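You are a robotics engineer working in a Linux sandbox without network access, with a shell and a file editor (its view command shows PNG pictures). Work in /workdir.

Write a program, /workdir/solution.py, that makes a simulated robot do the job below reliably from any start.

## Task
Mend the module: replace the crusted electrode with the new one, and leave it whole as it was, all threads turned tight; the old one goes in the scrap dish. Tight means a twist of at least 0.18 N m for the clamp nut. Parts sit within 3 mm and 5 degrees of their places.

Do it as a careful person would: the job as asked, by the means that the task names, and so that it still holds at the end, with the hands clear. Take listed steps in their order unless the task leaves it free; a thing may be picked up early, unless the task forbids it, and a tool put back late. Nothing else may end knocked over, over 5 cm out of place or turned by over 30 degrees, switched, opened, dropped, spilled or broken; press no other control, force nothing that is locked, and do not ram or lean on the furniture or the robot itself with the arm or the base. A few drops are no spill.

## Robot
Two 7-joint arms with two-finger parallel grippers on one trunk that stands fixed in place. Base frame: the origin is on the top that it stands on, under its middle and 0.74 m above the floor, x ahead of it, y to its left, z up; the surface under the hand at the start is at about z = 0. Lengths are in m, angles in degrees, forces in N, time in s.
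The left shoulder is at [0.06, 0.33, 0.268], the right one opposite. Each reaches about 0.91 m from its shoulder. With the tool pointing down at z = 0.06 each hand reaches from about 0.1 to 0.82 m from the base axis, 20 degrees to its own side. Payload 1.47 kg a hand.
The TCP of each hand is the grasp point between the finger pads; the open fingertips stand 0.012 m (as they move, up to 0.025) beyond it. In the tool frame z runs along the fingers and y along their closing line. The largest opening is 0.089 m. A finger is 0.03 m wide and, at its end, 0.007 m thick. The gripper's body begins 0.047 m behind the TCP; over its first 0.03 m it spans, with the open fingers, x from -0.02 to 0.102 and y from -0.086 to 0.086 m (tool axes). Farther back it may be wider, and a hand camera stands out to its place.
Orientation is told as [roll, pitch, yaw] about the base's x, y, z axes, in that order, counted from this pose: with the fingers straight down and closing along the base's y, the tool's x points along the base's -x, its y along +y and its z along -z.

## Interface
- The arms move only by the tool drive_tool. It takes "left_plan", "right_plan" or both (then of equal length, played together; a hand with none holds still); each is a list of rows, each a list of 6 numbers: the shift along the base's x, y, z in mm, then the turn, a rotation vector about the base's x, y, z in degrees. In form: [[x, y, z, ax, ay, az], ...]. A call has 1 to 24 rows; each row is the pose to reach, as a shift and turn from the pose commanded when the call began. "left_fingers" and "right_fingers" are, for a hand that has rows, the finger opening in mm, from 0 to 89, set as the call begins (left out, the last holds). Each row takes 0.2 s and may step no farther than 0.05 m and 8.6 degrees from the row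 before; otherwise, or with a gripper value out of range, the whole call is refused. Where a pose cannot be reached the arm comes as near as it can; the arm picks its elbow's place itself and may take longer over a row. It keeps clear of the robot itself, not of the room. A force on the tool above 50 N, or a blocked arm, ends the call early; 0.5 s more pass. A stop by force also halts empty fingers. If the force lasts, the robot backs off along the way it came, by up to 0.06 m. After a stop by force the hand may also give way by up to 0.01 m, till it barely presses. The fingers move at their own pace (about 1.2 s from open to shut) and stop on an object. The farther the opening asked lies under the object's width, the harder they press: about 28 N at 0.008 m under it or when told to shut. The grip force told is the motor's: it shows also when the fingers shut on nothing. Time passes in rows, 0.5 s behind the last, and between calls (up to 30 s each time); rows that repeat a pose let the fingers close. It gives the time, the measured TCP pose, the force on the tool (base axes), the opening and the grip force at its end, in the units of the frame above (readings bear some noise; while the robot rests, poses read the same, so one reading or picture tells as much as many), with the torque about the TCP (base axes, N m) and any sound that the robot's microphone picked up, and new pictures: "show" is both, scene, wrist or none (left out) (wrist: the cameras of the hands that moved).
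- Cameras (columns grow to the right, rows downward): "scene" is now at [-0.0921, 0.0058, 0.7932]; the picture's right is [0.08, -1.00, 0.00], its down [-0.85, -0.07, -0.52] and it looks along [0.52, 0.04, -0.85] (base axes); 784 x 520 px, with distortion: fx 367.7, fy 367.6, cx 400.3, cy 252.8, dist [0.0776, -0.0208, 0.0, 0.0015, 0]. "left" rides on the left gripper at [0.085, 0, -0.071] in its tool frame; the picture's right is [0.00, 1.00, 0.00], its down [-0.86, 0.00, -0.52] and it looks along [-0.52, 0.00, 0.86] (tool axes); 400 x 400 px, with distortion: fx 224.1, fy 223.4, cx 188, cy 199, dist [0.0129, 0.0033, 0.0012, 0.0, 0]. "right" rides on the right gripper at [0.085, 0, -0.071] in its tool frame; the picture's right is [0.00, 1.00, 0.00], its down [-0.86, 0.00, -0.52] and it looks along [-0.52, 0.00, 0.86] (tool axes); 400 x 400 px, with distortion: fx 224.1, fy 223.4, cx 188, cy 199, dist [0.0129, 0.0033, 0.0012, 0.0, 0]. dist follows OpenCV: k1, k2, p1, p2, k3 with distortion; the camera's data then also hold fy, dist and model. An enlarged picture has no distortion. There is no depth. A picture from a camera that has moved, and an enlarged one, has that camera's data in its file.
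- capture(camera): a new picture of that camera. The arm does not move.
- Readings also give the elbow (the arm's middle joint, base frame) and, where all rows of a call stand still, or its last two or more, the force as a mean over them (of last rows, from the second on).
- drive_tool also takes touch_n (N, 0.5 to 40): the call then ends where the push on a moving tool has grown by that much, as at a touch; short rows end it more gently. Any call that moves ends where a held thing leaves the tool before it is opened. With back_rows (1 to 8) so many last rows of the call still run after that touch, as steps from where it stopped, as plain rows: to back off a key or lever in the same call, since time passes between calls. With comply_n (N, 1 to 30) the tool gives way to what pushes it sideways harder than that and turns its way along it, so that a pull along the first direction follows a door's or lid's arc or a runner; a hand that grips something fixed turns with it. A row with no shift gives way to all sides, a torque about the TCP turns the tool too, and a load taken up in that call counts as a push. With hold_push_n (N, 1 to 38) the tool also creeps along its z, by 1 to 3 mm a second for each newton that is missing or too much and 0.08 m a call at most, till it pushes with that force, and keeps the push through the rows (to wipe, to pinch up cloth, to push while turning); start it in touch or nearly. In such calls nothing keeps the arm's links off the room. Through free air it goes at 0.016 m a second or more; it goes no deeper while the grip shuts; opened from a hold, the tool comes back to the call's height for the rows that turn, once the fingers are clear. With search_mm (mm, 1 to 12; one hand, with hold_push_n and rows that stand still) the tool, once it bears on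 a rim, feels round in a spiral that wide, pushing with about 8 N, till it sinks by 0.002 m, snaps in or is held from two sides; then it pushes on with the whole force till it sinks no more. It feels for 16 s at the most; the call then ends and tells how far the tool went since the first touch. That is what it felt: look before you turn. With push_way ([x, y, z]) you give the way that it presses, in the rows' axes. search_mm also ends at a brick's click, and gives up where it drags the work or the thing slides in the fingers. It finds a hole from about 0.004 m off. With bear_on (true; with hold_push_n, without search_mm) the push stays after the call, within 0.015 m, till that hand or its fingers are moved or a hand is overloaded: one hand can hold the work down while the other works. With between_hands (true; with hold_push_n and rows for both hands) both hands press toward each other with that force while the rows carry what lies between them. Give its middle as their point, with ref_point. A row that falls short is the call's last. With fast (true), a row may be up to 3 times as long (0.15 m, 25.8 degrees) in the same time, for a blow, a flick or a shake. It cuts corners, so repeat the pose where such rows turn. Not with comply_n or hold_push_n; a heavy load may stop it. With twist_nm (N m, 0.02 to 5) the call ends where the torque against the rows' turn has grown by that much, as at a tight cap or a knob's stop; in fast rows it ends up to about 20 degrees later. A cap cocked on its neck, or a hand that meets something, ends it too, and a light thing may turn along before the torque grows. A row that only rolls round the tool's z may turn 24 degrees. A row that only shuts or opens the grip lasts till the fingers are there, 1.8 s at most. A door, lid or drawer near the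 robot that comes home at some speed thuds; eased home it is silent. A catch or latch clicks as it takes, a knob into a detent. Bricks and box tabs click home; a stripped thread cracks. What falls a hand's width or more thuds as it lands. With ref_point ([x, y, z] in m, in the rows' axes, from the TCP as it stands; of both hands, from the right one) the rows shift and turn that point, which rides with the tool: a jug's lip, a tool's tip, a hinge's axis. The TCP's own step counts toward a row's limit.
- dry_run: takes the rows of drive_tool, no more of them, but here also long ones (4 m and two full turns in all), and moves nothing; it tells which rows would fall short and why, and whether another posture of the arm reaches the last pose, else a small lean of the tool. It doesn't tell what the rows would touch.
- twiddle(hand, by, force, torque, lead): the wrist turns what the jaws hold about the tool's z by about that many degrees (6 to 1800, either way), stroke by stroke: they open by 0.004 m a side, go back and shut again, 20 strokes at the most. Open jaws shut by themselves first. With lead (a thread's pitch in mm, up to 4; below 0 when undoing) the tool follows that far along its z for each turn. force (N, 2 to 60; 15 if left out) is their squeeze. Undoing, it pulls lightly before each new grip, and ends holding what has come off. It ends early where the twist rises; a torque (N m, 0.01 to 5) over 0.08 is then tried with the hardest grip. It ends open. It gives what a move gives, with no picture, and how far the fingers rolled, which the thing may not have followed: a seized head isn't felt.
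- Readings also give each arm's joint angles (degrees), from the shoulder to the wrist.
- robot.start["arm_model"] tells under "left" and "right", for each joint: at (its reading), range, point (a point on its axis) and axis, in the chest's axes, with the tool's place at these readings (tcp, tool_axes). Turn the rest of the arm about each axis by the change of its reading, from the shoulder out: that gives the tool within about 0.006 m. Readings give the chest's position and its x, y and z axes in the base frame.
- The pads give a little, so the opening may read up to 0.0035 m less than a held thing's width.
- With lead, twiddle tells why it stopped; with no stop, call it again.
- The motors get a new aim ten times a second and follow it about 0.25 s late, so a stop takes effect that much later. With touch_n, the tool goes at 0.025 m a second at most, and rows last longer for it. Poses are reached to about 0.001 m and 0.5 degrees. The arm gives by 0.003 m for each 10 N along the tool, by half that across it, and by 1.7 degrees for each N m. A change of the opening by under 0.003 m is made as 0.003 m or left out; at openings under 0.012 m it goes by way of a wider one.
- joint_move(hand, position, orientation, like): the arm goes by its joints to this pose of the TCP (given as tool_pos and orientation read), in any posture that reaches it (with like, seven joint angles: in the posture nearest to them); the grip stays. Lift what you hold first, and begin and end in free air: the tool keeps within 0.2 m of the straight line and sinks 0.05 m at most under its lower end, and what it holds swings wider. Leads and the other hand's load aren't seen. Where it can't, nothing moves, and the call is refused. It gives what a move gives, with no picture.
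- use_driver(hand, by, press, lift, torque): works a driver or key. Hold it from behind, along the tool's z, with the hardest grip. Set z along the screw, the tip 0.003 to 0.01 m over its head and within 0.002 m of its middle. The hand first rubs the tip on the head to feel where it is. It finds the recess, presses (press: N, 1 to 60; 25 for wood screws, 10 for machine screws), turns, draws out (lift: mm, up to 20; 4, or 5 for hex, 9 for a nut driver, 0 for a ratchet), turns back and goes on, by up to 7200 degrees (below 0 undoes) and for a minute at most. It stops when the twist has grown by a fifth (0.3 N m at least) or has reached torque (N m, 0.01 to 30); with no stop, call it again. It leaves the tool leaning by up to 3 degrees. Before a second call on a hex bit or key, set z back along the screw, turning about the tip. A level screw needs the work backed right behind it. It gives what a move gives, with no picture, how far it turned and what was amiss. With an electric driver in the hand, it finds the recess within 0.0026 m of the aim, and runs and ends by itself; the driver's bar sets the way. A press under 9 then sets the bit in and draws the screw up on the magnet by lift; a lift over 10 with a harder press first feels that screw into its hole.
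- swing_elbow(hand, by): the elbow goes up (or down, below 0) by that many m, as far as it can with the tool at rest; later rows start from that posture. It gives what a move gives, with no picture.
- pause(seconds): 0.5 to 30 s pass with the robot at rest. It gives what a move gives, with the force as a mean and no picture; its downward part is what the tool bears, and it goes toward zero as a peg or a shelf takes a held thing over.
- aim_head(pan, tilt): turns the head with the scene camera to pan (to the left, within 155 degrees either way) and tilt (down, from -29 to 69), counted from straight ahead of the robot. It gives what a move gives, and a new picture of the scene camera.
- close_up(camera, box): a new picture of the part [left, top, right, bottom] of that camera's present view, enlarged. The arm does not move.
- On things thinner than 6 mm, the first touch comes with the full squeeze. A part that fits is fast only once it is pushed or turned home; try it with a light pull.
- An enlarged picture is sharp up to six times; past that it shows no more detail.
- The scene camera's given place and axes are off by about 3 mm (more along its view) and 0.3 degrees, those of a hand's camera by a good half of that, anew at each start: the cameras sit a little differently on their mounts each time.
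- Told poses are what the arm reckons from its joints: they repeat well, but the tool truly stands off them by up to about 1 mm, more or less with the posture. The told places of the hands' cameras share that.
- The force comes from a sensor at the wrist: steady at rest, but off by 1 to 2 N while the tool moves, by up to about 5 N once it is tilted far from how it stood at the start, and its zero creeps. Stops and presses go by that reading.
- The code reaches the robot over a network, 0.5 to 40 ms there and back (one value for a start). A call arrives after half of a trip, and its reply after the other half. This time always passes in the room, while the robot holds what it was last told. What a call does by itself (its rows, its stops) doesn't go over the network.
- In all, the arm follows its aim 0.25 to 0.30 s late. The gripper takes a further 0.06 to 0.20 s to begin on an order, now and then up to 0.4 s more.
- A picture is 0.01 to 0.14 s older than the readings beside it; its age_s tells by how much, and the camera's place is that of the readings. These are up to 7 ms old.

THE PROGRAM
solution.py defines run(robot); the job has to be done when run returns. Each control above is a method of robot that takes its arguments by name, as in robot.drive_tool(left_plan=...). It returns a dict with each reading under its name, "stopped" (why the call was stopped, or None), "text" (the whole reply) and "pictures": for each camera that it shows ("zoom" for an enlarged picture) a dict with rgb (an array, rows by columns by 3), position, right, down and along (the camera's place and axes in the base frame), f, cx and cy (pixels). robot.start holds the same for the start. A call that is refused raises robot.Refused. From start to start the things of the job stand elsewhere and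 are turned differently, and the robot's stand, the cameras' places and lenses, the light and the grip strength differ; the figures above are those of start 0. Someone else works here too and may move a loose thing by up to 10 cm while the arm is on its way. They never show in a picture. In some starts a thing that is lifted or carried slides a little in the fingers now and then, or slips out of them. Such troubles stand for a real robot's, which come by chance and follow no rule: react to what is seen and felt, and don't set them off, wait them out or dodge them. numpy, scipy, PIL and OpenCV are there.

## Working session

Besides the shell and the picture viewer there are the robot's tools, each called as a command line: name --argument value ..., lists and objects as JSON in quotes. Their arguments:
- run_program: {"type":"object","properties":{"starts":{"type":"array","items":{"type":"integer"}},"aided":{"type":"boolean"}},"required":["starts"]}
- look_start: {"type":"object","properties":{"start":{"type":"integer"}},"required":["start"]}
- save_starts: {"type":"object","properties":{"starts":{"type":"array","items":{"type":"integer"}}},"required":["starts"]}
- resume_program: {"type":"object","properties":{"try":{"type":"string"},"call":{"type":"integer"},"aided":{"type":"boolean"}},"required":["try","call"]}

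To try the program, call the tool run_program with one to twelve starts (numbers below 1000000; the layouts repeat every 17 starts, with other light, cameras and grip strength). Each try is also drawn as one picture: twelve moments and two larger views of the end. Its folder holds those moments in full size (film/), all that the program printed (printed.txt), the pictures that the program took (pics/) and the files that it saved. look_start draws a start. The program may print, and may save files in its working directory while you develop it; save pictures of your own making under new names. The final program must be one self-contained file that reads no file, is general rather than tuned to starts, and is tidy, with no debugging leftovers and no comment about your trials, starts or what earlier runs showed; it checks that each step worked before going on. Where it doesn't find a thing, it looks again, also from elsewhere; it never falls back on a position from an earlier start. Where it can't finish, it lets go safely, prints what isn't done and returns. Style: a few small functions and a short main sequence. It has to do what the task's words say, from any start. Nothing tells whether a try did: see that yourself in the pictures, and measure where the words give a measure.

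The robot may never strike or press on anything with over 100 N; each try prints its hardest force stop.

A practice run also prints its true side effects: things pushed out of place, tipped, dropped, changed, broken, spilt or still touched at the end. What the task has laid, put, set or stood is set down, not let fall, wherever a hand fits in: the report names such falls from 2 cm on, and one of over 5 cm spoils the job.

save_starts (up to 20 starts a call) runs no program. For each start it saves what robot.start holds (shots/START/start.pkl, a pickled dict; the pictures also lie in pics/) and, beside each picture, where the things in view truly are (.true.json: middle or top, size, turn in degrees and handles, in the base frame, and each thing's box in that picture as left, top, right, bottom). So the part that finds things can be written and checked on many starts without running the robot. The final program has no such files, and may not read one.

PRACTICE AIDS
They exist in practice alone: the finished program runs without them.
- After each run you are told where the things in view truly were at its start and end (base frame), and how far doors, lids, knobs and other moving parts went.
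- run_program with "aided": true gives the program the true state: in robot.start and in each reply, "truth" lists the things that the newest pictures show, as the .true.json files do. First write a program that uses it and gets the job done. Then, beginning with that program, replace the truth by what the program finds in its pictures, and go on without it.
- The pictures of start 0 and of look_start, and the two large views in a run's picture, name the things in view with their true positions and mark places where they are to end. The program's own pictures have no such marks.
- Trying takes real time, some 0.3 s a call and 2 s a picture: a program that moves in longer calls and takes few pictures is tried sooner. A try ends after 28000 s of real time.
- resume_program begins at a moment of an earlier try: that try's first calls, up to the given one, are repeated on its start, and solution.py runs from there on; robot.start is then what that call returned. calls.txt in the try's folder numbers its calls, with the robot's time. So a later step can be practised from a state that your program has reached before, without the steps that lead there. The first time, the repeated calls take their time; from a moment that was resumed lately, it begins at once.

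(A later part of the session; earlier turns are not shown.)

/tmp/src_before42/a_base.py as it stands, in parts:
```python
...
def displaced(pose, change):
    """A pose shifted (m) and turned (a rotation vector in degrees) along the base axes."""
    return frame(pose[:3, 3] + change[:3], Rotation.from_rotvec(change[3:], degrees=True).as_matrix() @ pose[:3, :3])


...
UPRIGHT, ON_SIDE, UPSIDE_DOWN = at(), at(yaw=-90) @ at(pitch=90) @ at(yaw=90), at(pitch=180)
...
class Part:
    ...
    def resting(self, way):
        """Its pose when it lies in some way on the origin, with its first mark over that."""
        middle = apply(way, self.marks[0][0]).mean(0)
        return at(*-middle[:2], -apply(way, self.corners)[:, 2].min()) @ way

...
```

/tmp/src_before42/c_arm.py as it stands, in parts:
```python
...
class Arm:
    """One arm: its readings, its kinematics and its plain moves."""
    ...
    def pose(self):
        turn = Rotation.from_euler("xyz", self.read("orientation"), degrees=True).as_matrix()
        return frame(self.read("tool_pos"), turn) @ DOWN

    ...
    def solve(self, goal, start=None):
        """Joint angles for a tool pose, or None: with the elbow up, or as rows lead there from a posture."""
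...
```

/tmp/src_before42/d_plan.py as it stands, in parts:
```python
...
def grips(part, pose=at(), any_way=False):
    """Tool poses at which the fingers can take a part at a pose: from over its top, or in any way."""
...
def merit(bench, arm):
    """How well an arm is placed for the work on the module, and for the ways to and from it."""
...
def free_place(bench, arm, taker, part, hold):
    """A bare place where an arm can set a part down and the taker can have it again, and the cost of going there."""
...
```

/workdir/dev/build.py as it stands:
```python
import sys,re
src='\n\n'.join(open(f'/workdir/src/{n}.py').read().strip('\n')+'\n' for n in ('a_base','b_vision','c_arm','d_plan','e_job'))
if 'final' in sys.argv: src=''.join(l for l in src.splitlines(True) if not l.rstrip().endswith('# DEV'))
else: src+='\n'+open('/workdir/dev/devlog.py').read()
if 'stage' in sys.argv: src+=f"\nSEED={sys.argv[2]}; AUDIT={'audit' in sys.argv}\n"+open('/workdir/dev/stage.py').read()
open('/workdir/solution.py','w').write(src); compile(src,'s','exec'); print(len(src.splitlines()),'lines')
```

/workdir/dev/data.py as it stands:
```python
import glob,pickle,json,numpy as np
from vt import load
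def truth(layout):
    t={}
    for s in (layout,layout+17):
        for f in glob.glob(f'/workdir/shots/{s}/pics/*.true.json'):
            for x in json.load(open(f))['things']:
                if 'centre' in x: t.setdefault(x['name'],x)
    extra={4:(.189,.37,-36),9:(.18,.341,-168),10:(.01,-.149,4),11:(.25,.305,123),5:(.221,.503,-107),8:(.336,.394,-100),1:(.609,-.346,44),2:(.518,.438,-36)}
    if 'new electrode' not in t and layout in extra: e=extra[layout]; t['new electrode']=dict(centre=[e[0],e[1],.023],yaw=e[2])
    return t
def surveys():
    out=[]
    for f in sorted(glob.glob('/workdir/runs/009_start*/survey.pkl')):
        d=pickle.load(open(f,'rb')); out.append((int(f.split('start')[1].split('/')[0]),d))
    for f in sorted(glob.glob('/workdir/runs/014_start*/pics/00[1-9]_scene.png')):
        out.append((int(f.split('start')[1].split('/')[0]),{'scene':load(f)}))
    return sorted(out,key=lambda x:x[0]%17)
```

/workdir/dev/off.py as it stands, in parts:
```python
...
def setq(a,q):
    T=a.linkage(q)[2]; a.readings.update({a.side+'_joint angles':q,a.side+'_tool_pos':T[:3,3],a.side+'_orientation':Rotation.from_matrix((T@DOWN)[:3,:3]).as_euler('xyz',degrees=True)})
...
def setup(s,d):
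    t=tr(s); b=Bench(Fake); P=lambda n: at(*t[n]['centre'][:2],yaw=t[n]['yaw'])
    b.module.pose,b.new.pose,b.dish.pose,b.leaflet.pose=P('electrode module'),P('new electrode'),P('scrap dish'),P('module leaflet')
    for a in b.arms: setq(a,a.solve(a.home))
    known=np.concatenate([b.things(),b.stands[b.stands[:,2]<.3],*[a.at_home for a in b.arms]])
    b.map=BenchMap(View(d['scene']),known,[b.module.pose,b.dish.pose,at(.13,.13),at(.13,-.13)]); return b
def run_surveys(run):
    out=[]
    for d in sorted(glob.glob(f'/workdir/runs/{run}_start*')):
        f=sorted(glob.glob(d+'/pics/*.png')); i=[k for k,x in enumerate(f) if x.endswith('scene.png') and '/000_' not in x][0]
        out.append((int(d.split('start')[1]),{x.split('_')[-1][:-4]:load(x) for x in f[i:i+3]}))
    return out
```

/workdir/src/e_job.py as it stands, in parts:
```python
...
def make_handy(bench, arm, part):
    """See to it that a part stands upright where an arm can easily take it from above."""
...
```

```bash
cd /workdir/dev && cat > k1.py <<'E'
"""offline: run topple with a kinematic stand-in, on all layouts"""
from off import *
S={s%17:(s,d) for r in ('020','022','021','027') for s,d in run_surveys(r)}
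Arm.swing=setq
def drive(self,rows,**o):
    rows=np.reshape(rows,(-1,6)); q=self.solve(displaced(self.pose,rows[-1]),self.joints)
    if q is None: return 'short'
    setq(self,q)
Arm.drive=drive
for L in sorted(S):
    b=setup(*S[L]); w=b.worker=max(b.arms,key=lambda a:merit(b,a))
    hold=np.linalg.inv(grips(b.bar)[0]); b.bar.seated=False; b.bar.pose=b.module.pose@b.bar.seat
    w.load,w.hold=b.bar,hold; place=free_place(b,w,w,b.bar,hold)[0]; w.load=None
    b.bar.pose=place@b.bar.resting(ON_SIDE)
    try: make_handy(b,w,b.bar)
    except Setback as x: print(L,w.side,x,w.pose[:3,3],np.round((np.linalg.inv(place)@w.pose)[:3,3],3))
E
timeout 550 python3 k1.py
```

```text
0 left the bar stood on its side [0.54  0.088 0.039] [0.    0.002 0.039]
1 right the bar stood on its side [ 0.697 -0.45   0.039] [0.    0.002 0.039]
2 left the bar stood on its side [0.378 0.227 0.039] [-0.    -0.003  0.039]
3 right the bar stood on its side [ 0.459 -0.092  0.039] [-0.     0.002  0.039]
4 left the bar stood on its side [ 0.322 -0.07   0.039] [-0.     0.002  0.039]
5 left the bar stood on its side [0.382 0.488 0.039] [0.    0.002 0.039]
6 left the bar stood on its side [0.201 0.072 0.039] [0.    0.002 0.039]
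7 left the bar stood on its side [0.46  0.228 0.039] [0.    0.002 0.039]
8 left the bar stood on its side [0.482 0.168 0.039] [-0.     0.002  0.039]
9 left the bar stood on its side [ 0.26  -0.052  0.039] [-0.     0.002  0.039]
10 left the bar stood on its side [ 0.337 -0.069  0.039] [-0.    -0.003  0.039]
11 left the bar stood on its side [ 0.342 -0.05   0.039] [0.    0.002 0.039]
12 right the bar stood on its side [ 0.317 -0.11   0.039] [0.    0.002 0.039]
13 left the bar stood on its side [0.58  0.188 0.039] [0.    0.002 0.039]
14 left the bar stood on its side [0.518 0.013 0.039] [ 0.    -0.003  0.039]
15 left the bar stood on its side [0.282 0.131 0.039] [0.    0.002 0.039]
16 right the bar stood on its side [ 0.46  -0.232  0.039] [0.    0.002 0.039]
```

```bash
cd /workdir && python3 dev/build.py final && grep -n "DEV\|log(" solution.py; grep -n "print(" solution.py; awk 'length>130' solution.py | wc -l; cp solution.py /tmp/final42.py
```

```text
1606 lines
401:        plain = seen & (ndimage.morphological_gradient(np.log(grey), 3) < 0.09) & (np.ptp(rgb, axis=2) < 0.12 * grey)
1605:            print(f"Stopped because {setback}. Not done:", ", ".join(step[0] for step in steps[done:]))
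2
```

run_program --starts '[657,658,659,660,661,662,663,664,665,666,667,668]'

```text
start 657: the program ran to its end; ended at 889 s after 494 calls; force stops 0; side effects: none; picture: runs/042_start657/film.png
truly, at the start (base frame, m): electrode module middle [0.235, 0.104, 0.061], turned -125.0 degrees; sodium electrode middle [0.267, 0.149, 0.076], turned -125.0 degrees; new electrode middle [0.25, 0.305, 0.023], turned 123.0 degrees; chloride electrode middle [0.235, 0.104, 0.076], turned -125.0 degrees; calcium electrode middle [0.218, 0.081, 0.076], turned -125.0 degrees; reference electrode middle [0.202, 0.058, 0.076], turned -125.0 degrees; clamp bar middle [0.235, 0.104, 0.105], turned -125.0 degrees; clamp nut middle [0.286, 0.175, 0.119], turned -125.0 degrees; clamp nut middle [0.184, 0.032, 0.119], turned -125.0 degrees; electrode cover middle [0.235, 0.104, 0.1], turned -125.0 degrees; crusted electrode middle [0.251, 0.127, 0.076], turned -125.0 degrees; dish top [0.203, -0.178, 0.004], turned -71.0 degrees; module leaflet middle [0.515, 0.218, 0.133], turned -88.0 degrees; scrap dish middle [0.203, -0.178, 0.013], turned -71.0 degrees
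truly, at the end (base frame, m): electrode module middle [0.234, 0.105, 0.061], turned -125.0 degrees; sodium electrode middle [0.267, 0.15, 0.076], turned -125.0 degrees; new electrode middle [0.251, 0.127, 0.076], turned -126.0 degrees; chloride electrode middle [0.234, 0.105, 0.076], turned -124.0 degrees; calcium electrode middle [0.218, 0.082, 0.076], turned -125.0 degrees; reference electrode middle [0.202, 0.059, 0.076], turned -125.0 degrees; clamp bar middle [0.235, 0.105, 0.105], turned -125.0 degrees; clamp nut middle [0.285, 0.176, 0.119], turned 32.0 degrees; clamp nut middle [0.183, 0.033, 0.119], turned -78.0 degrees; electrode cover middle [0.234, 0.105, 0.1], turned -125.0 degrees; crusted electrode middle [0.202, -0.18, 0.027], turned -116.0 degrees; dish top [0.203, -0.179, 0.004], turned -71.0 degrees; module leaflet middle [0.515, 0.218, 0.133], turned -88.0 degrees; black electrode plate middle [0.29, -0.427, 0.038], turned -90.0 degrees

start 658: the program ran to its end; ended at 876 s after 479 calls; force stops 0; side effects: none; picture: runs/042_start658/film.png
truly, at the start (base frame, m): electrode module middle [0.171, -0.092, 0.061], turned -88.0 degrees; sodium electrode middle [0.169, -0.036, 0.076], turned -88.0 degrees; new electrode middle [0.182, 0.113, 0.023], turned 97.0 degrees; chloride electrode middle [0.171, -0.092, 0.076], turned -88.0 degrees; calcium electrode middle [0.172, -0.12, 0.076], turned -88.0 degrees; reference electrode middle [0.173, -0.148, 0.076], turned -88.0 degrees; clamp bar middle [0.171, -0.092, 0.105], turned -88.0 degrees; clamp nut middle [0.168, -0.004, 0.119], turned -88.0 degrees; clamp nut middle [0.174, -0.18, 0.119], turned -88.0 degrees; electrode cover middle [0.171, -0.092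, 0.1], turned -88.0 degrees; crusted electrode middle [0.17, -0.064, 0.076], turned -88.0 degrees; dish top [0.289, -0.304, 0.004], turned 137.0 degrees; module leaflet middle [0.548, -0.325, 0.133], turned -70.0 degrees; scrap dish middle [0.289, -0.304, 0.013], turned 137.0 degrees; black electrode plate middle [0.34, -0.777, 0.038], turned -90.0 degrees; red electrode plate middle [0.34, -0.819, 0.038], turned -90.0 degrees
truly, at the end (base frame, m): electrode module middle [0.171, -0.093, 0.061], turned -88.0 degrees; sodium electrode middle [0.169, -0.037, 0.076], turned -88.0 degrees; new electrode middle [0.17, -0.065, 0.076], turned 92.0 degrees; chloride electrode middle [0.171, -0.093, 0.076], turned -88.0 degrees; calcium electrode middle [0.172, -0.121, 0.076], turned -88.0 degrees; reference electrode middle [0.173, -0.149, 0.076], turned -88.0 degrees; clamp bar middle [0.171, -0.093, 0.105], turned -88.0 degrees; clamp nut middle [0.168, -0.005, 0.119], turned 3.0 degrees; clamp nut middle [0.174, -0.181, 0.119], turned -144.0 degrees; electrode cover middle [0.171, -0.093, 0.1], turned -88.0 degrees; crusted electrode middle [0.297, -0.314, 0.027], turned -88.0 degrees; dish top [0.29, -0.304, 0.004], turned 137.0 degrees; module leaflet middle [0.548, -0.325, 0.133], turned -70.0 degrees; scrap dish middle [0.29, -0.304, 0.013], turned 137.0 degrees

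start 659: the program ran to its end; ended at 1103 s after 603 calls; force stops 0; side effects: none; picture: runs/042_start659/film.png
truly, at the start (base frame, m): electrode module middle [0.534, 0.06, 0.061], turned 168.0 degrees; sodium electrode middle [0.589, 0.048, 0.076], turned 168.0 degrees; new electrode middle [0.854, 0.133, 0.023], turned 51.0 degrees; chloride electrode middle [0.534, 0.06, 0.076], turned 168.0 degrees; calcium electrode middle [0.507, 0.066, 0.076], turned 168.0 degrees; reference electrode middle [0.479, 0.072, 0.076], turned 168.0 degrees; clamp bar middle [0.534, 0.06, 0.105], turned 168.0 degrees; clamp nut middle [0.62, 0.041, 0.119], turned 168.0 degrees; clamp nut middle [0.448, 0.079, 0.119], turned 168.0 degrees; electrode cover middle [0.534, 0.06, 0.1], turned 168.0 degrees; crusted electrode middle [0.561, 0.054, 0.076], turned 168.0 degrees; dish top [0.282, 0.16, 0.004], turned -94.0 degrees; module leaflet middle [0.574, -0.183, 0.133], turned 177.0 degrees; scrap dish middle [0.282, 0.16, 0.013], turned -94.0 degrees
truly, at the end (base frame, m): electrode module middle [0.533, 0.06, 0.061], turned 168.0 degrees; sodium electrode middle [0.588, 0.048, 0.076], turned 168.0 degrees; new electrode middle [0.56, 0.054, 0.076], turned 168.0 degrees; chloride electrode middle [0.533, 0.06, 0.076], turned 168.0 degrees; calcium electrode middle [0.506, 0.066, 0.076], turned 168.0 degrees; reference electrode middle [0.478, 0.072, 0.076], turned 168.0 degrees; clamp bar middle [0.533, 0.06, 0.105], turned 168.0 degrees; clamp nut middle [0.619, 0.041, 0.119], turned -14.0 degrees; clamp nut middle [0.447, 0.079, 0.119], turned -11.0 degrees; electrode cover middle [0.533, 0.06, 0.1], turned 168.0 degrees; crusted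 electrode middle [0.28, 0.159, 0.027], turned 176.0 degrees; dish top [0.282, 0.16, 0.004], turned -94.0 degrees; module leaflet middle [0.574, -0.183, 0.133], turned 177.0 degrees

start 660: the program ran to its end; ended at 897 s after 498 calls; force stops 0; side effects: none; picture: runs/042_start660/film.png
truly, at the start (base frame, m): electrode module middle [0.475, 0.149, 0.061], turned -156.0 degrees; sodium electrode middle [0.526, 0.172, 0.076], turned -156.0 degrees; new electrode middle [0.849, -0.05, 0.023], turned -171.0 degrees; chloride electrode middle [0.475, 0.149, 0.076], turned -156.0 degrees; calcium electrode middle [0.45, 0.137, 0.076], turned -156.0 degrees; reference electrode middle [0.424, 0.126, 0.076], turned -156.0 degrees; clamp bar middle [0.475, 0.149, 0.105], turned -156.0 degrees; clamp nut middle [0.555, 0.185, 0.119], turned -156.0 degrees; clamp nut middle [0.395, 0.113, 0.119], turned -156.0 degrees; electrode cover middle [0.475, 0.149, 0.1], turned -156.0 degrees; crusted electrode middle [0.501, 0.16, 0.076], turned -156.0 degrees; dish top [0.161, 0.047, 0.004], turned 174.0 degrees; module leaflet middle [0.445, -0.264, 0.133], turned -162.0 degrees; scrap dish middle [0.161, 0.047, 0.013], turned 174.0 degrees
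truly, at the end (base frame, m): electrode module middle [0.474, 0.149, 0.061], turned -156.0 degrees; sodium electrode middle [0.525, 0.172, 0.076], turned -156.0 degrees; new electrode middle [0.499, 0.161, 0.076], turned -156.0 degrees; chloride electrode middle [0.474, 0.149, 0.076], turned -156.0 degrees; calcium electrode middle [0.448, 0.138, 0.076], turned -156.0 degrees; reference electrode middle [0.423, 0.127, 0.076], turned -156.0 degrees; clamp bar middle [0.473, 0.149, 0.105], turned -156.0 degrees; clamp nut middle [0.554, 0.185, 0.119], turned -86.0 degrees; clamp nut middle [0.394, 0.113, 0.119], turned -92.0 degrees; electrode cover middle [0.474, 0.149, 0.1], turned -156.0 degrees; crusted electrode middle [0.173, 0.047, 0.027], turned -141.0 degrees; dish top [0.161, 0.047, 0.004], turned 174.0 degrees; module leaflet middle [0.445, -0.264, 0.133], turned -162.0 degrees

start 661: the simulator could not run this start; take another

start 662: the program ran to its end; ended at 911 s after 538 calls; force stops 0; side effects: none; picture: runs/042_start662/film.png
truly, at the start (base frame, m): electrode module middle [0.463, -0.09, 0.061], turned 8.0 degrees; sodium electrode middle [0.407, -0.097, 0.076], turned 8.0 degrees; new electrode middle [0.116, -0.159, 0.023], turned -14.0 degrees; chloride electrode middle [0.463, -0.09, 0.076], turned 8.0 degrees; calcium electrode middle [0.491, -0.086, 0.076], turned 8.0 degrees; reference electrode middle [0.518, -0.082, 0.076], turned 8.0 degrees; clamp bar middle [0.463, -0.09, 0.105], turned 8.0 degrees; clamp nut middle [0.376, -0.102, 0.119], turned 8.0 degrees; clamp nut middle [0.55, -0.078, 0.119], turned 8.0 degrees; electrode cover middle [0.463, -0.09, 0.1], turned 8.0 degrees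; crusted electrode middle [0.435, -0.094, 0.076], turned 8.0 degrees; dish top [0.677, 0.073, 0.004], turned -32.0 degrees; module leaflet middle [0.343, 0.15, 0.133], turned 13.0 degrees; scrap dish middle [0.677, 0.073, 0.013], turned -32.0 degrees
truly, at the end (base frame, m): electrode module middle [0.463, -0.09, 0.061], turned 8.0 degrees; sodium electrode middle [0.407, -0.097, 0.076], turned 8.0 degrees; new electrode middle [0.435, -0.094, 0.076], turned 8.0 degrees; chloride electrode middle [0.463, -0.09, 0.076], turned 8.0 degrees; calcium electrode middle [0.49, -0.086, 0.076], turned 8.0 degrees; reference electrode middle [0.518, -0.082, 0.076], turned 8.0 degrees; clamp bar middle [0.463, -0.09, 0.105], turned 8.0 degrees; clamp nut middle [0.375, -0.102, 0.119], turned 140.0 degrees; clamp nut middle [0.55, -0.078, 0.119], turned -174.0 degrees; electrode cover middle [0.463, -0.09, 0.1], turned 8.0 degrees; crusted electrode middle [0.677, 0.073, 0.027], turned 13.0 degrees; dish top [0.677, 0.073, 0.004], turned -32.0 degrees; module leaflet middle [0.343, 0.15, 0.133], turned 13.0 degrees

start 663: the program ran to its end; ended at 860 s after 355 calls; force stops 0; side effects: none; picture: runs/042_start663/film.png
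truly, at the start (base frame, m): electrode module middle [0.478, -0.039, 0.061], turned 167.0 degrees; sodium electrode middle [0.533, -0.051, 0.076], turned 167.0 degrees; new electrode middle [0.732, 0.093, 0.023], turned -27.0 degrees; chloride electrode middle [0.478, -0.039, 0.076], turned 167.0 degrees; calcium electrode middle [0.451, -0.033, 0.076], turned 167.0 degrees; reference electrode middle [0.424, -0.027, 0.076], turned 167.0 degrees; clamp bar middle [0.478, -0.039, 0.105], turned 167.0 degrees; clamp nut middle [0.564, -0.058, 0.119], turned 167.0 degrees; clamp nut middle [0.392, -0.02, 0.119], turned 167.0 degrees; electrode cover middle [0.478, -0.039, 0.1], turned 167.0 degrees; crusted electrode middle [0.506, -0.045, 0.076], turned 167.0 degrees; dish top [0.226, -0.074, 0.004], turned 142.0 degrees; module leaflet middle [0.558, -0.283, 0.133], turned -166.0 degrees; scrap dish middle [0.226, -0.074, 0.013], turned 142.0 degrees
truly, at the end (base frame, m): electrode module middle [0.478, -0.038, 0.061], turned 167.0 degrees; sodium electrode middle [0.532, -0.051, 0.076], turned 167.0 degrees; new electrode middle [0.625, 0.006, 0.011], turned -50.0 degrees; chloride electrode middle [0.478, -0.038, 0.076], turned 167.0 degrees; calcium electrode middle [0.45, -0.032, 0.076], turned 167.0 degrees; reference electrode middle [0.423, -0.026, 0.076], turned 167.0 degrees; clamp bar middle [0.221, -0.23, 0.006], turned 140.0 degrees; clamp nut middle [0.261, 0.03, 0.008], turned -117.0 degrees; clamp nut middle [0.36, -0.17, 0.008], turned -111.0 degrees; electrode cover middle [0.459, 0.112, 0.055], turned 175.0 degrees; crusted electrode middle [0.224, -0.075, 0.027], turned -173.0 degrees; dish top [0.226, -0.075, 0.004], turned 142.0 degrees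; module leaflet middle [0.558, -0.283, 0.133], turned -166.0 degrees
Stopped because the new electrode is out of reach. Not done: fit the new electrode, put the bar on, screw a nut tight, screw a nut tight, put the cover on, draw the hands back

start 664: the program ran to its end; ended at 952 s after 536 calls; force stops 0; side effects: none; picture: runs/042_start664/film.png
truly, at the start (base frame, m): electrode module middle [0.6, -0.156, 0.061], turned 110.0 degrees; sodium electrode middle [0.62, -0.208, 0.076], turned 110.0 degrees; new electrode middle [0.609, -0.346, 0.023], turned 44.0 degrees; chloride electrode middle [0.6, -0.156, 0.076], turned 110.0 degrees; calcium electrode middle [0.591, -0.129, 0.076], turned 110.0 degrees; reference electrode middle [0.581, -0.103, 0.076], turned 110.0 degrees; clamp bar middle [0.6, -0.155, 0.105], turned 110.0 degrees; clamp nut middle [0.631, -0.238, 0.119], turned 110.0 degrees; clamp nut middle [0.57, -0.073, 0.119], turned 110.0 degrees; electrode cover middle [0.6, -0.156, 0.1], turned 110.0 degrees; crusted electrode middle [0.61, -0.182, 0.076], turned 110.0 degrees; dish top [0.556, 0.083, 0.004], turned -12.0 degrees; module leaflet middle [0.416, -0.205, 0.133], turned 92.0 degrees; scrap dish middle [0.556, 0.083, 0.013], turned -12.0 degrees
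truly, at the end (base frame, m): electrode module middle [0.6, -0.156, 0.061], turned 110.0 degrees; sodium electrode middle [0.62, -0.208, 0.076], turned 110.0 degrees; new electrode middle [0.61, -0.182, 0.076], turned 111.0 degrees; chloride electrode middle [0.6, -0.156, 0.076], turned 110.0 degrees; calcium electrode middle [0.591, -0.129, 0.076], turned 110.0 degrees; reference electrode middle [0.581, -0.103, 0.076], turned 110.0 degrees; clamp bar middle [0.601, -0.156, 0.105], turned 110.0 degrees; clamp nut middle [0.631, -0.238, 0.119], turned -77.0 degrees; clamp nut middle [0.57, -0.073, 0.119], turned -96.0 degrees; electrode cover middle [0.6, -0.156, 0.1], turned 110.0 degrees; crusted electrode middle [0.557, 0.083, 0.027], turned 123.0 degrees; dish top [0.556, 0.083, 0.004], turned -12.0 degrees; module leaflet middle [0.416, -0.205, 0.133], turned 92.0 degrees

start 665: the program ran to its end; ended at 855 s after 475 calls; force stops 0; side effects: none; picture: runs/042_start665/film.png
truly, at the start (base frame, m): electrode module middle [0.342, 0.414, 0.061], turned 166.0 degrees; sodium electrode middle [0.396, 0.4, 0.076], turned 166.0 degrees; new electrode middle [0.518, 0.438, 0.023], turned -36.0 degrees; chloride electrode middle [0.342, 0.414, 0.076], turned 166.0 degrees; calcium electrode middle [0.314, 0.421, 0.076], turned 166.0 degrees; reference electrode middle [0.287, 0.427, 0.076], turned 166.0 degrees; clamp bar middle [0.342, 0.414, 0.105], turned 166.0 degrees; clamp nut middle [0.427, 0.392, 0.119], turned 166.0 degrees; clamp nut middle [0.256, 0.435, 0.119], turned 166.0 degrees; electrode cover middle [0.342, 0.414, 0.1], turned 166.0 degrees; crusted electrode middle [0.369, 0.407, 0.076], turned 166.0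 degrees; dish top [0.259, 0.161, 0.004], turned -178.0 degrees; module leaflet middle [0.521, 0.004, 0.133], turned -138.0 degrees; scrap dish middle [0.259, 0.161, 0.013], turned -178.0 degrees
truly, at the end (base frame, m): electrode module middle [0.341, 0.414, 0.061], turned 166.0 degrees; sodium electrode middle [0.395, 0.4, 0.076], turned 166.0 degrees; new electrode middle [0.368, 0.407, 0.076], turned -14.0 degrees; chloride electrode middle [0.341, 0.414, 0.076], turned 166.0 degrees; calcium electrode middle [0.314, 0.421, 0.076], turned 166.0 degrees; reference electrode middle [0.287, 0.427, 0.076], turned 166.0 degrees; clamp bar middle [0.341, 0.413, 0.105], turned 166.0 degrees; clamp nut middle [0.426, 0.392, 0.119], turned -17.0 degrees; clamp nut middle [0.256, 0.435, 0.119], turned -45.0 degrees; electrode cover middle [0.341, 0.414, 0.1], turned 166.0 degrees; crusted electrode middle [0.269, 0.161, 0.027], turned -178.0 degrees; dish top [0.259, 0.16, 0.004], turned -178.0 degrees

start 666: the program ran to its end; ended at 921 s after 508 calls; force stops 0; side effects: none; picture: runs/042_start666/film.png
truly, at the start (base frame, m): electrode module middle [0.585, -0.004, 0.061], turned 148.0 degrees; sodium electrode middle [0.632, -0.034, 0.076], turned 148.0 degrees; new electrode middle [0.745, 0.125, 0.023], turned -98.0 degrees; chloride electrode middle [0.585, -0.004, 0.076], turned 148.0 degrees; calcium electrode middle [0.561, 0.011, 0.076], turned 148.0 degrees; reference electrode middle [0.538, 0.026, 0.076], turned 148.0 degrees; clamp bar middle [0.585, -0.004, 0.105], turned 148.0 degrees; clamp nut middle [0.659, -0.051, 0.119], turned 148.0 degrees; clamp nut middle [0.51, 0.043, 0.119], turned 148.0 degrees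; electrode cover middle [0.585, -0.004, 0.1], turned 148.0 degrees; crusted electrode middle [0.608, -0.019, 0.076], turned 148.0 degrees; dish top [0.295, 0.094, 0.004], turned -69.0 degrees; module leaflet middle [0.546, -0.279, 0.133], turned -169.0 degrees; scrap dish middle [0.295, 0.094, 0.013], turned -69.0 degrees
truly, at the end (base frame, m): electrode module middle [0.585, -0.004, 0.061], turned 148.0 degrees; sodium electrode middle [0.632, -0.033, 0.076], turned 148.0 degrees; new electrode middle [0.608, -0.019, 0.076], turned -33.0 degrees; chloride electrode middle [0.585, -0.004, 0.076], turned 148.0 degrees; calcium electrode middle [0.561, 0.011, 0.076], turned 148.0 degrees; reference electrode middle [0.537, 0.026, 0.076], turned 148.0 degrees; clamp bar middle [0.585, -0.004, 0.105], turned 148.0 degrees; clamp nut middle [0.659, -0.051, 0.119], turned -108.0 degrees; clamp nut middle [0.51, 0.043, 0.119], turned -36.0 degrees; electrode cover middle [0.585, -0.004, 0.1], turned 148.0 degrees; crusted electrode middle [0.296, 0.094, 0.027], turned 156.0 degrees; dish top [0.295, 0.095, 0.004], turned -69.0 degrees; module leaflet middle [0.546, -0.279, 0.133], turned -169.0 degrees

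start 667: the program ran to its end; ended at 943 s after 506 calls; force stops 0; side effects: none; picture: runs/042_start667/film.png
truly, at the start (base frame, m): electrode module middle [0.209, 0.074, 0.061], turned -142.0 degrees; sodium electrode middle [0.253, 0.108, 0.076], turned -142.0 degrees; new electrode middle [0.189, 0.37, 0.023], turned -36.0 degrees; chloride electrode middle [0.209, 0.074, 0.076], turned -142.0 degrees; calcium electrode middle [0.187, 0.057, 0.076], turned -142.0 degrees; reference electrode middle [0.164, 0.04, 0.076], turned -142.0 degrees; clamp bar middle [0.209, 0.074, 0.105], turned -142.0 degrees; clamp nut middle [0.278, 0.128, 0.119], turned -142.0 degrees; clamp nut middle [0.139, 0.02, 0.119], turned -142.0 degrees; electrode cover middle [0.209, 0.074, 0.1], turned -142.0 degrees; crusted electrode middle [0.231, 0.091, 0.076], turned -142.0 degrees; dish top [0.202, -0.191, 0.004], turned -83.0 degrees; module leaflet middle [0.497, 0.09, 0.133], turned -82.0 degrees; scrap dish middle [0.202, -0.191, 0.013], turned -83.0 degrees
truly, at the end (base frame, m): electrode module middle [0.209, 0.074, 0.061], turned -142.0 degrees; sodium electrode middle [0.253, 0.108, 0.076], turned -142.0 degrees; new electrode middle [0.231, 0.092, 0.076], turned 38.0 degrees; chloride electrode middle [0.209, 0.074, 0.076], turned -142.0 degrees; calcium electrode middle [0.187, 0.057, 0.076], turned -142.0 degrees; reference electrode middle [0.165, 0.04, 0.076], turned -142.0 degrees; clamp bar middle [0.209, 0.074, 0.105], turned -142.0 degrees; clamp nut middle [0.278, 0.128, 0.119], turned -106.0 degrees; clamp nut middle [0.139, 0.021, 0.119], turned -24.0 degrees; electrode cover middle [0.209, 0.074, 0.1], turned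 -142.0 degrees; crusted electrode middle [0.202, -0.19, 0.027], turned -83.0 degrees; dish top [0.202, -0.192, 0.004], turned -83.0 degrees; black electrode plate middle [0.29, -0.427, 0.038], turned -90.0 degrees; module leaflet middle [0.497, 0.09, 0.133], turned -82.0 degrees

start 668: the program ran to its end; ended at 697 s after 359 calls; force stops 0; side effects: none; picture: runs/042_start668/film.png
truly, at the start (base frame, m): electrode module middle [0.387, 0.332, 0.061], turned -152.0 degrees; sodium electrode middle [0.436, 0.358, 0.076], turned -152.0 degrees; chloride electrode middle [0.387, 0.332, 0.076], turned -152.0 degrees; calcium electrode middle [0.362, 0.319, 0.076], turned -152.0 degrees; reference electrode middle [0.337, 0.306, 0.076], turned -152.0 degrees; clamp bar middle [0.387, 0.332, 0.105], turned -152.0 degrees; clamp nut middle [0.465, 0.373, 0.119], turned -152.0 degrees; clamp nut middle [0.309, 0.291, 0.119], turned -152.0 degrees; electrode cover middle [0.387, 0.332, 0.1], turned -152.0 degrees; crusted electrode middle [0.412, 0.345, 0.076], turned -152.0 degrees; dish top [0.168, 0.116, 0.004], turned 168.0 degrees; module leaflet middle [0.413, -0.001, 0.133], turned -129.0 degrees; scrap dish middle [0.168, 0.116, 0.013], turned 168.0 degrees
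truly, at the end (base frame, m): electrode module middle [0.386, 0.333, 0.061], turned -152.0 degrees; sodium electrode middle [0.435, 0.359, 0.076], turned -151.0 degrees; new electrode middle [0.41, 0.346, 0.076], turned -151.0 degrees; chloride electrode middle [0.386, 0.333, 0.076], turned -152.0 degrees; calcium electrode middle [0.361, 0.32, 0.076], turned -152.0 degrees; reference electrode middle [0.336, 0.307, 0.076], turned -152.0 degrees; clamp bar middle [0.513, 0.302, 0.006], turned -140.0 degrees; clamp nut middle [0.34, 0.151, 0.008], turned -40.0 degrees; clamp nut middle [0.339, 0.451, 0.008], turned -65.0 degrees; electrode cover middle [0.481, 0.571, 0.055], turned 160.0 degrees; crusted electrode middle [0.178, 0.112, 0.027], turned -147.0 degrees; dish top [0.168, 0.115, 0.004], turned 168.0 degrees
Stopped because the left hand touched something on its way down. Not done: put the bar on, screw a nut tight, screw a nut tight, put the cover on, draw the hands back
```

View /workdir/runs/042_start663/film.png

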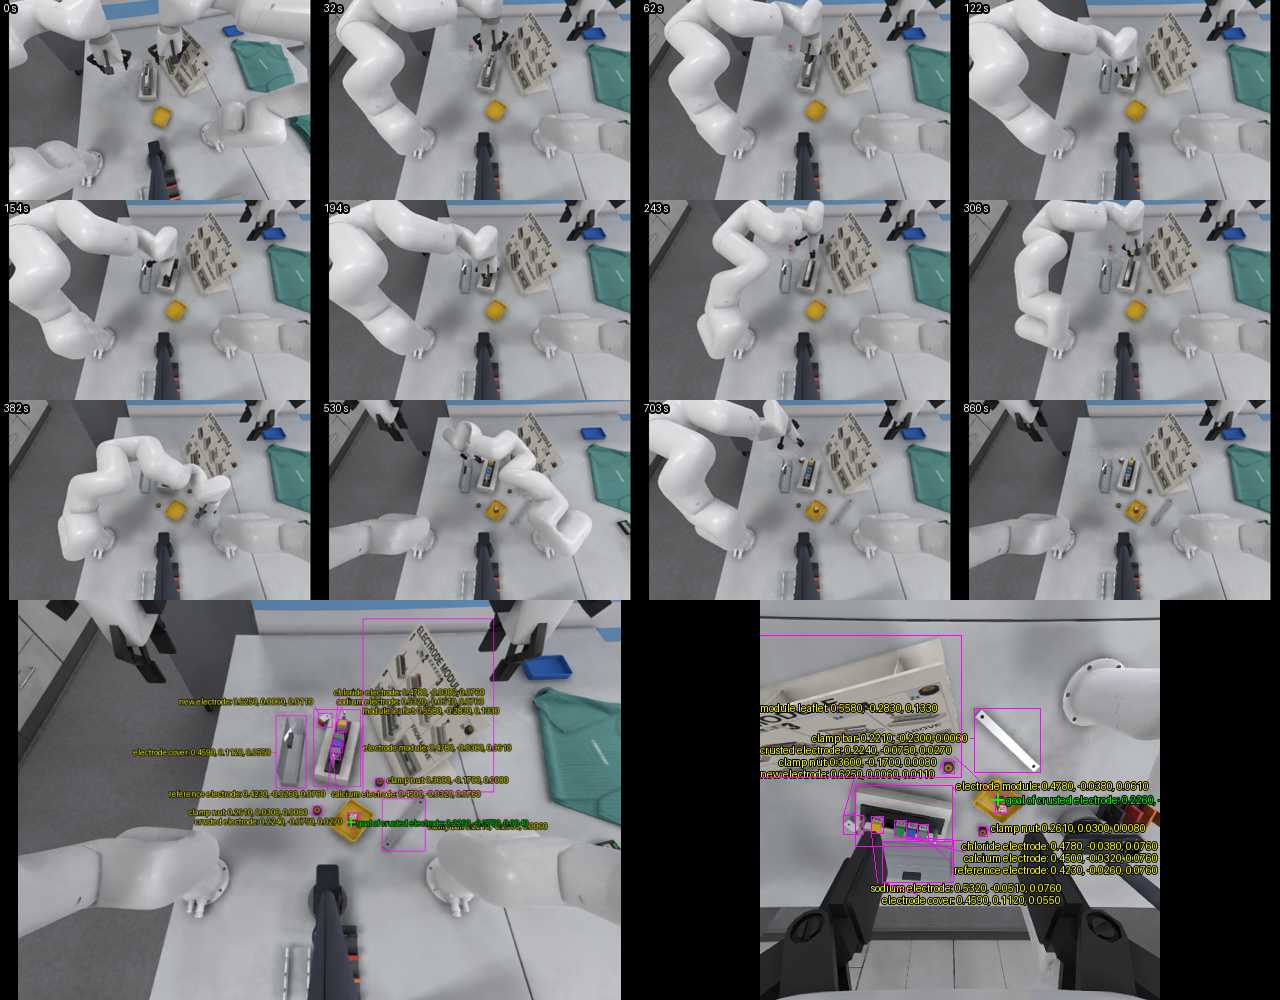

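```bash
cd /workdir && cat dev/cs.py; cat dev/pv.py; cat dev/mont.py; python3 dev/cs.py 042_start663 | tail -c 7000; ls runs/042_start663
```

```text
"""compact call sequence: c capture, J joint_move, numbers = duration of drive_tool"""
import sys
for d in sys.argv[1:]:
    L=[l.split() for l in open(f'/workdir/runs/{d}/calls.txt') if l[0].isdigit()]; t=0; out=''; last=-99
    for l in L:
        T=float(l[1])
        if T-last>60: out+=f'\n[{l[0]}@{T:.0f}] '; last=T
        out+={'capture':'c ','joint_move':'J ','aim_head':'H '}.get(l[3],'%.1f '%(T-t)); t=T
    print(d,out)
"""pv.py RUN START T0 T1 ... : names of hand pictures in a time window"""
import glob,sys
d=f'/workdir/runs/{sys.argv[1]}_start{sys.argv[2]}'
caps=[float(l.split()[1]) for l in open(d+'/calls.txt') if l.split()[3].startswith('capture')]
pics=[f for f in sorted(glob.glob(d+'/pics/*.png'),key=lambda f:int(f.split('/')[-1].split('_')[0])) if '/000_' not in f and 'scene' not in f]
print(*[p for p,t in zip(pics,caps) if float(sys.argv[3])<t<float(sys.argv[4])])
import sys,glob
from PIL import Image, ImageDraw
fs=sys.argv[2:]; n=int(sys.argv[1])
ims=[Image.open(f).convert('RGB') for f in fs]
w=max(i.width for i in ims); h=max(i.height for i in ims)
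W=Image.new('RGB',(w*n,h*((len(ims)+n-1)//n)))
for i,(f,im) in enumerate(zip(fs,ims)):
    ImageDraw.Draw(im).text((3,3),f.split('/')[-1],fill=(255,0,255))
    W.paste(im,((i%n)*w,(i//n)*h))
W.save('/tmp/m.png')
042_start663 
[1@1] 1.2 1.1 J J H c c J c J c J c J c J c 1.6 0.9 c 0.8 2.1 0.7 0.8 0.7 1.6 c 
[28@62] 1.9 4.8 3.7 1.2 1.3 1.2 J c J c J c J c 26.0 J c J 2.1 c 1.9 c 1.2 
[51@122] 1.5 1.3 3.0 1.1 2.9 0.8 0.7 0.8 1.3 3.1 1.2 2.9 1.3 3.0 1.1 3.0 1.9 2.9 1.2 2.9 1.7 2.9 0.9 3.0 1.6 3.0 0.9 2.9 1.7 3.0 0.9 
[82@184] 2.9 1.9 2.9 1.2 2.9 1.7 2.9 1.0 2.9 1.1 3.0 1.1 c 2.0 4.4 2.9 0.8 2.3 1.6 1.3 2.6 1.1 J c J 2.1 c 1.8 c 1.1 1.6 0.7 0.7 0.8 1.1 3.0 0.9 
[119@247] 2.9 1.4 2.9 1.5 2.9 2.5 3.9 1.7 3.1 0.7 0.8 0.7 1.7 2.9 1.1 3.0 1.7 2.9 0.9 3.1 0.8 0.7 1.7 2.9 1.1 3.0 0.7 1.7 2.9 1.0 3.1 
[150@307] 1.7 2.9 1.2 3.0 1.7 2.9 1.5 2.9 1.4 2.9 1.2 c 1.9 5.2 3.7 3.7 0.8 2.4 1.1 1.3 2.6 J c 1.2 2.1 c 0.7 2.4 0.7 0.7 
[180@368] 1.6 c 2.0 4.1 4.0 3.9 0.9 2.2 1.3 1.3 2.6 J c J c J c 1.2 2.9 c 0.8 2.3 0.8 0.7 0.7 1.6 c 1.9 5.0 4.8 c 
[211@428] 1.7 0.7 2.3 1.2 1.3 2.3 J c J c J c 1.2 5.2 c 0.7 2.3 0.8 1.5 c 1.2 4.7 1.1 1.4 1.5 J c J c J c J c 
[244@496] J c 1.3 6.1 c 1.4 1.8 0.9 1.4 2.3 J J J c 1.4 6.0 c 1.3 1.8 1.1 1.4 2.3 J J J J c J c J c J c 
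[277@557] J c J c J c J c J c J c 
[289@622] J c J c J c J c J c J c J c J c J c 
[307@683] J c J c J c J c J c J c J c 
[321@744] J c J c J c J c J c J c J c J c J c 
[339@818] J c J c J c J c J c J c 1.5 1.9 J J J 
calls.txt
film
film.png
pics
printed.txt
solution.py
```

```bash
cd /workdir && python3 dev/mont.py 4 $(python3 dev/pv.py 042 663 455 540) && sed -n 222,266p runs/042_start663/calls.txt | cut -c1-220
```

```text
222 442.4 s capture
223 443.6 s drive_tool
224 448.8 s drive_tool
225 448.8 s capture
226 449.5 s drive_tool
227 451.8 s drive_tool
228 452.6 s drive_tool
229 454.1 s drive_tool
230 454.1 s capture
231 455.3 s drive_tool
232 460.0 s drive_tool
233 461.1 s drive_tool
234 462.5 s drive_tool
235 464.0 s drive_tool
236 467.9 s joint_move
237 467.9 s capture
238 470.4 s joint_move
239 470.4 s capture
240 473.0 s joint_move
241 473.0 s capture
242 475.5 s joint_move
243 475.5 s capture
244 495.9 s joint_move
245 495.9 s capture
246 497.2 s drive_tool
247 503.3 s drive_tool
248 503.3 s capture
249 504.7 s drive_tool
250 506.5 s drive_tool
251 507.4 s drive_tool
252 508.8 s drive_tool
253 511.1 s drive_tool
254 516.2 s joint_move
255 517.8 s joint_move
256 519.4 s joint_move
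257 519.4 s capture
258 520.8 s drive_tool
259 526.8 s drive_tool
260 526.8 s capture
261 528.1 s drive_tool
262 529.9 s drive_tool
263 531.0 s drive_tool
264 532.4 s drive_tool
265 534.7 s drive_tool
266 537.7 s joint_move
```

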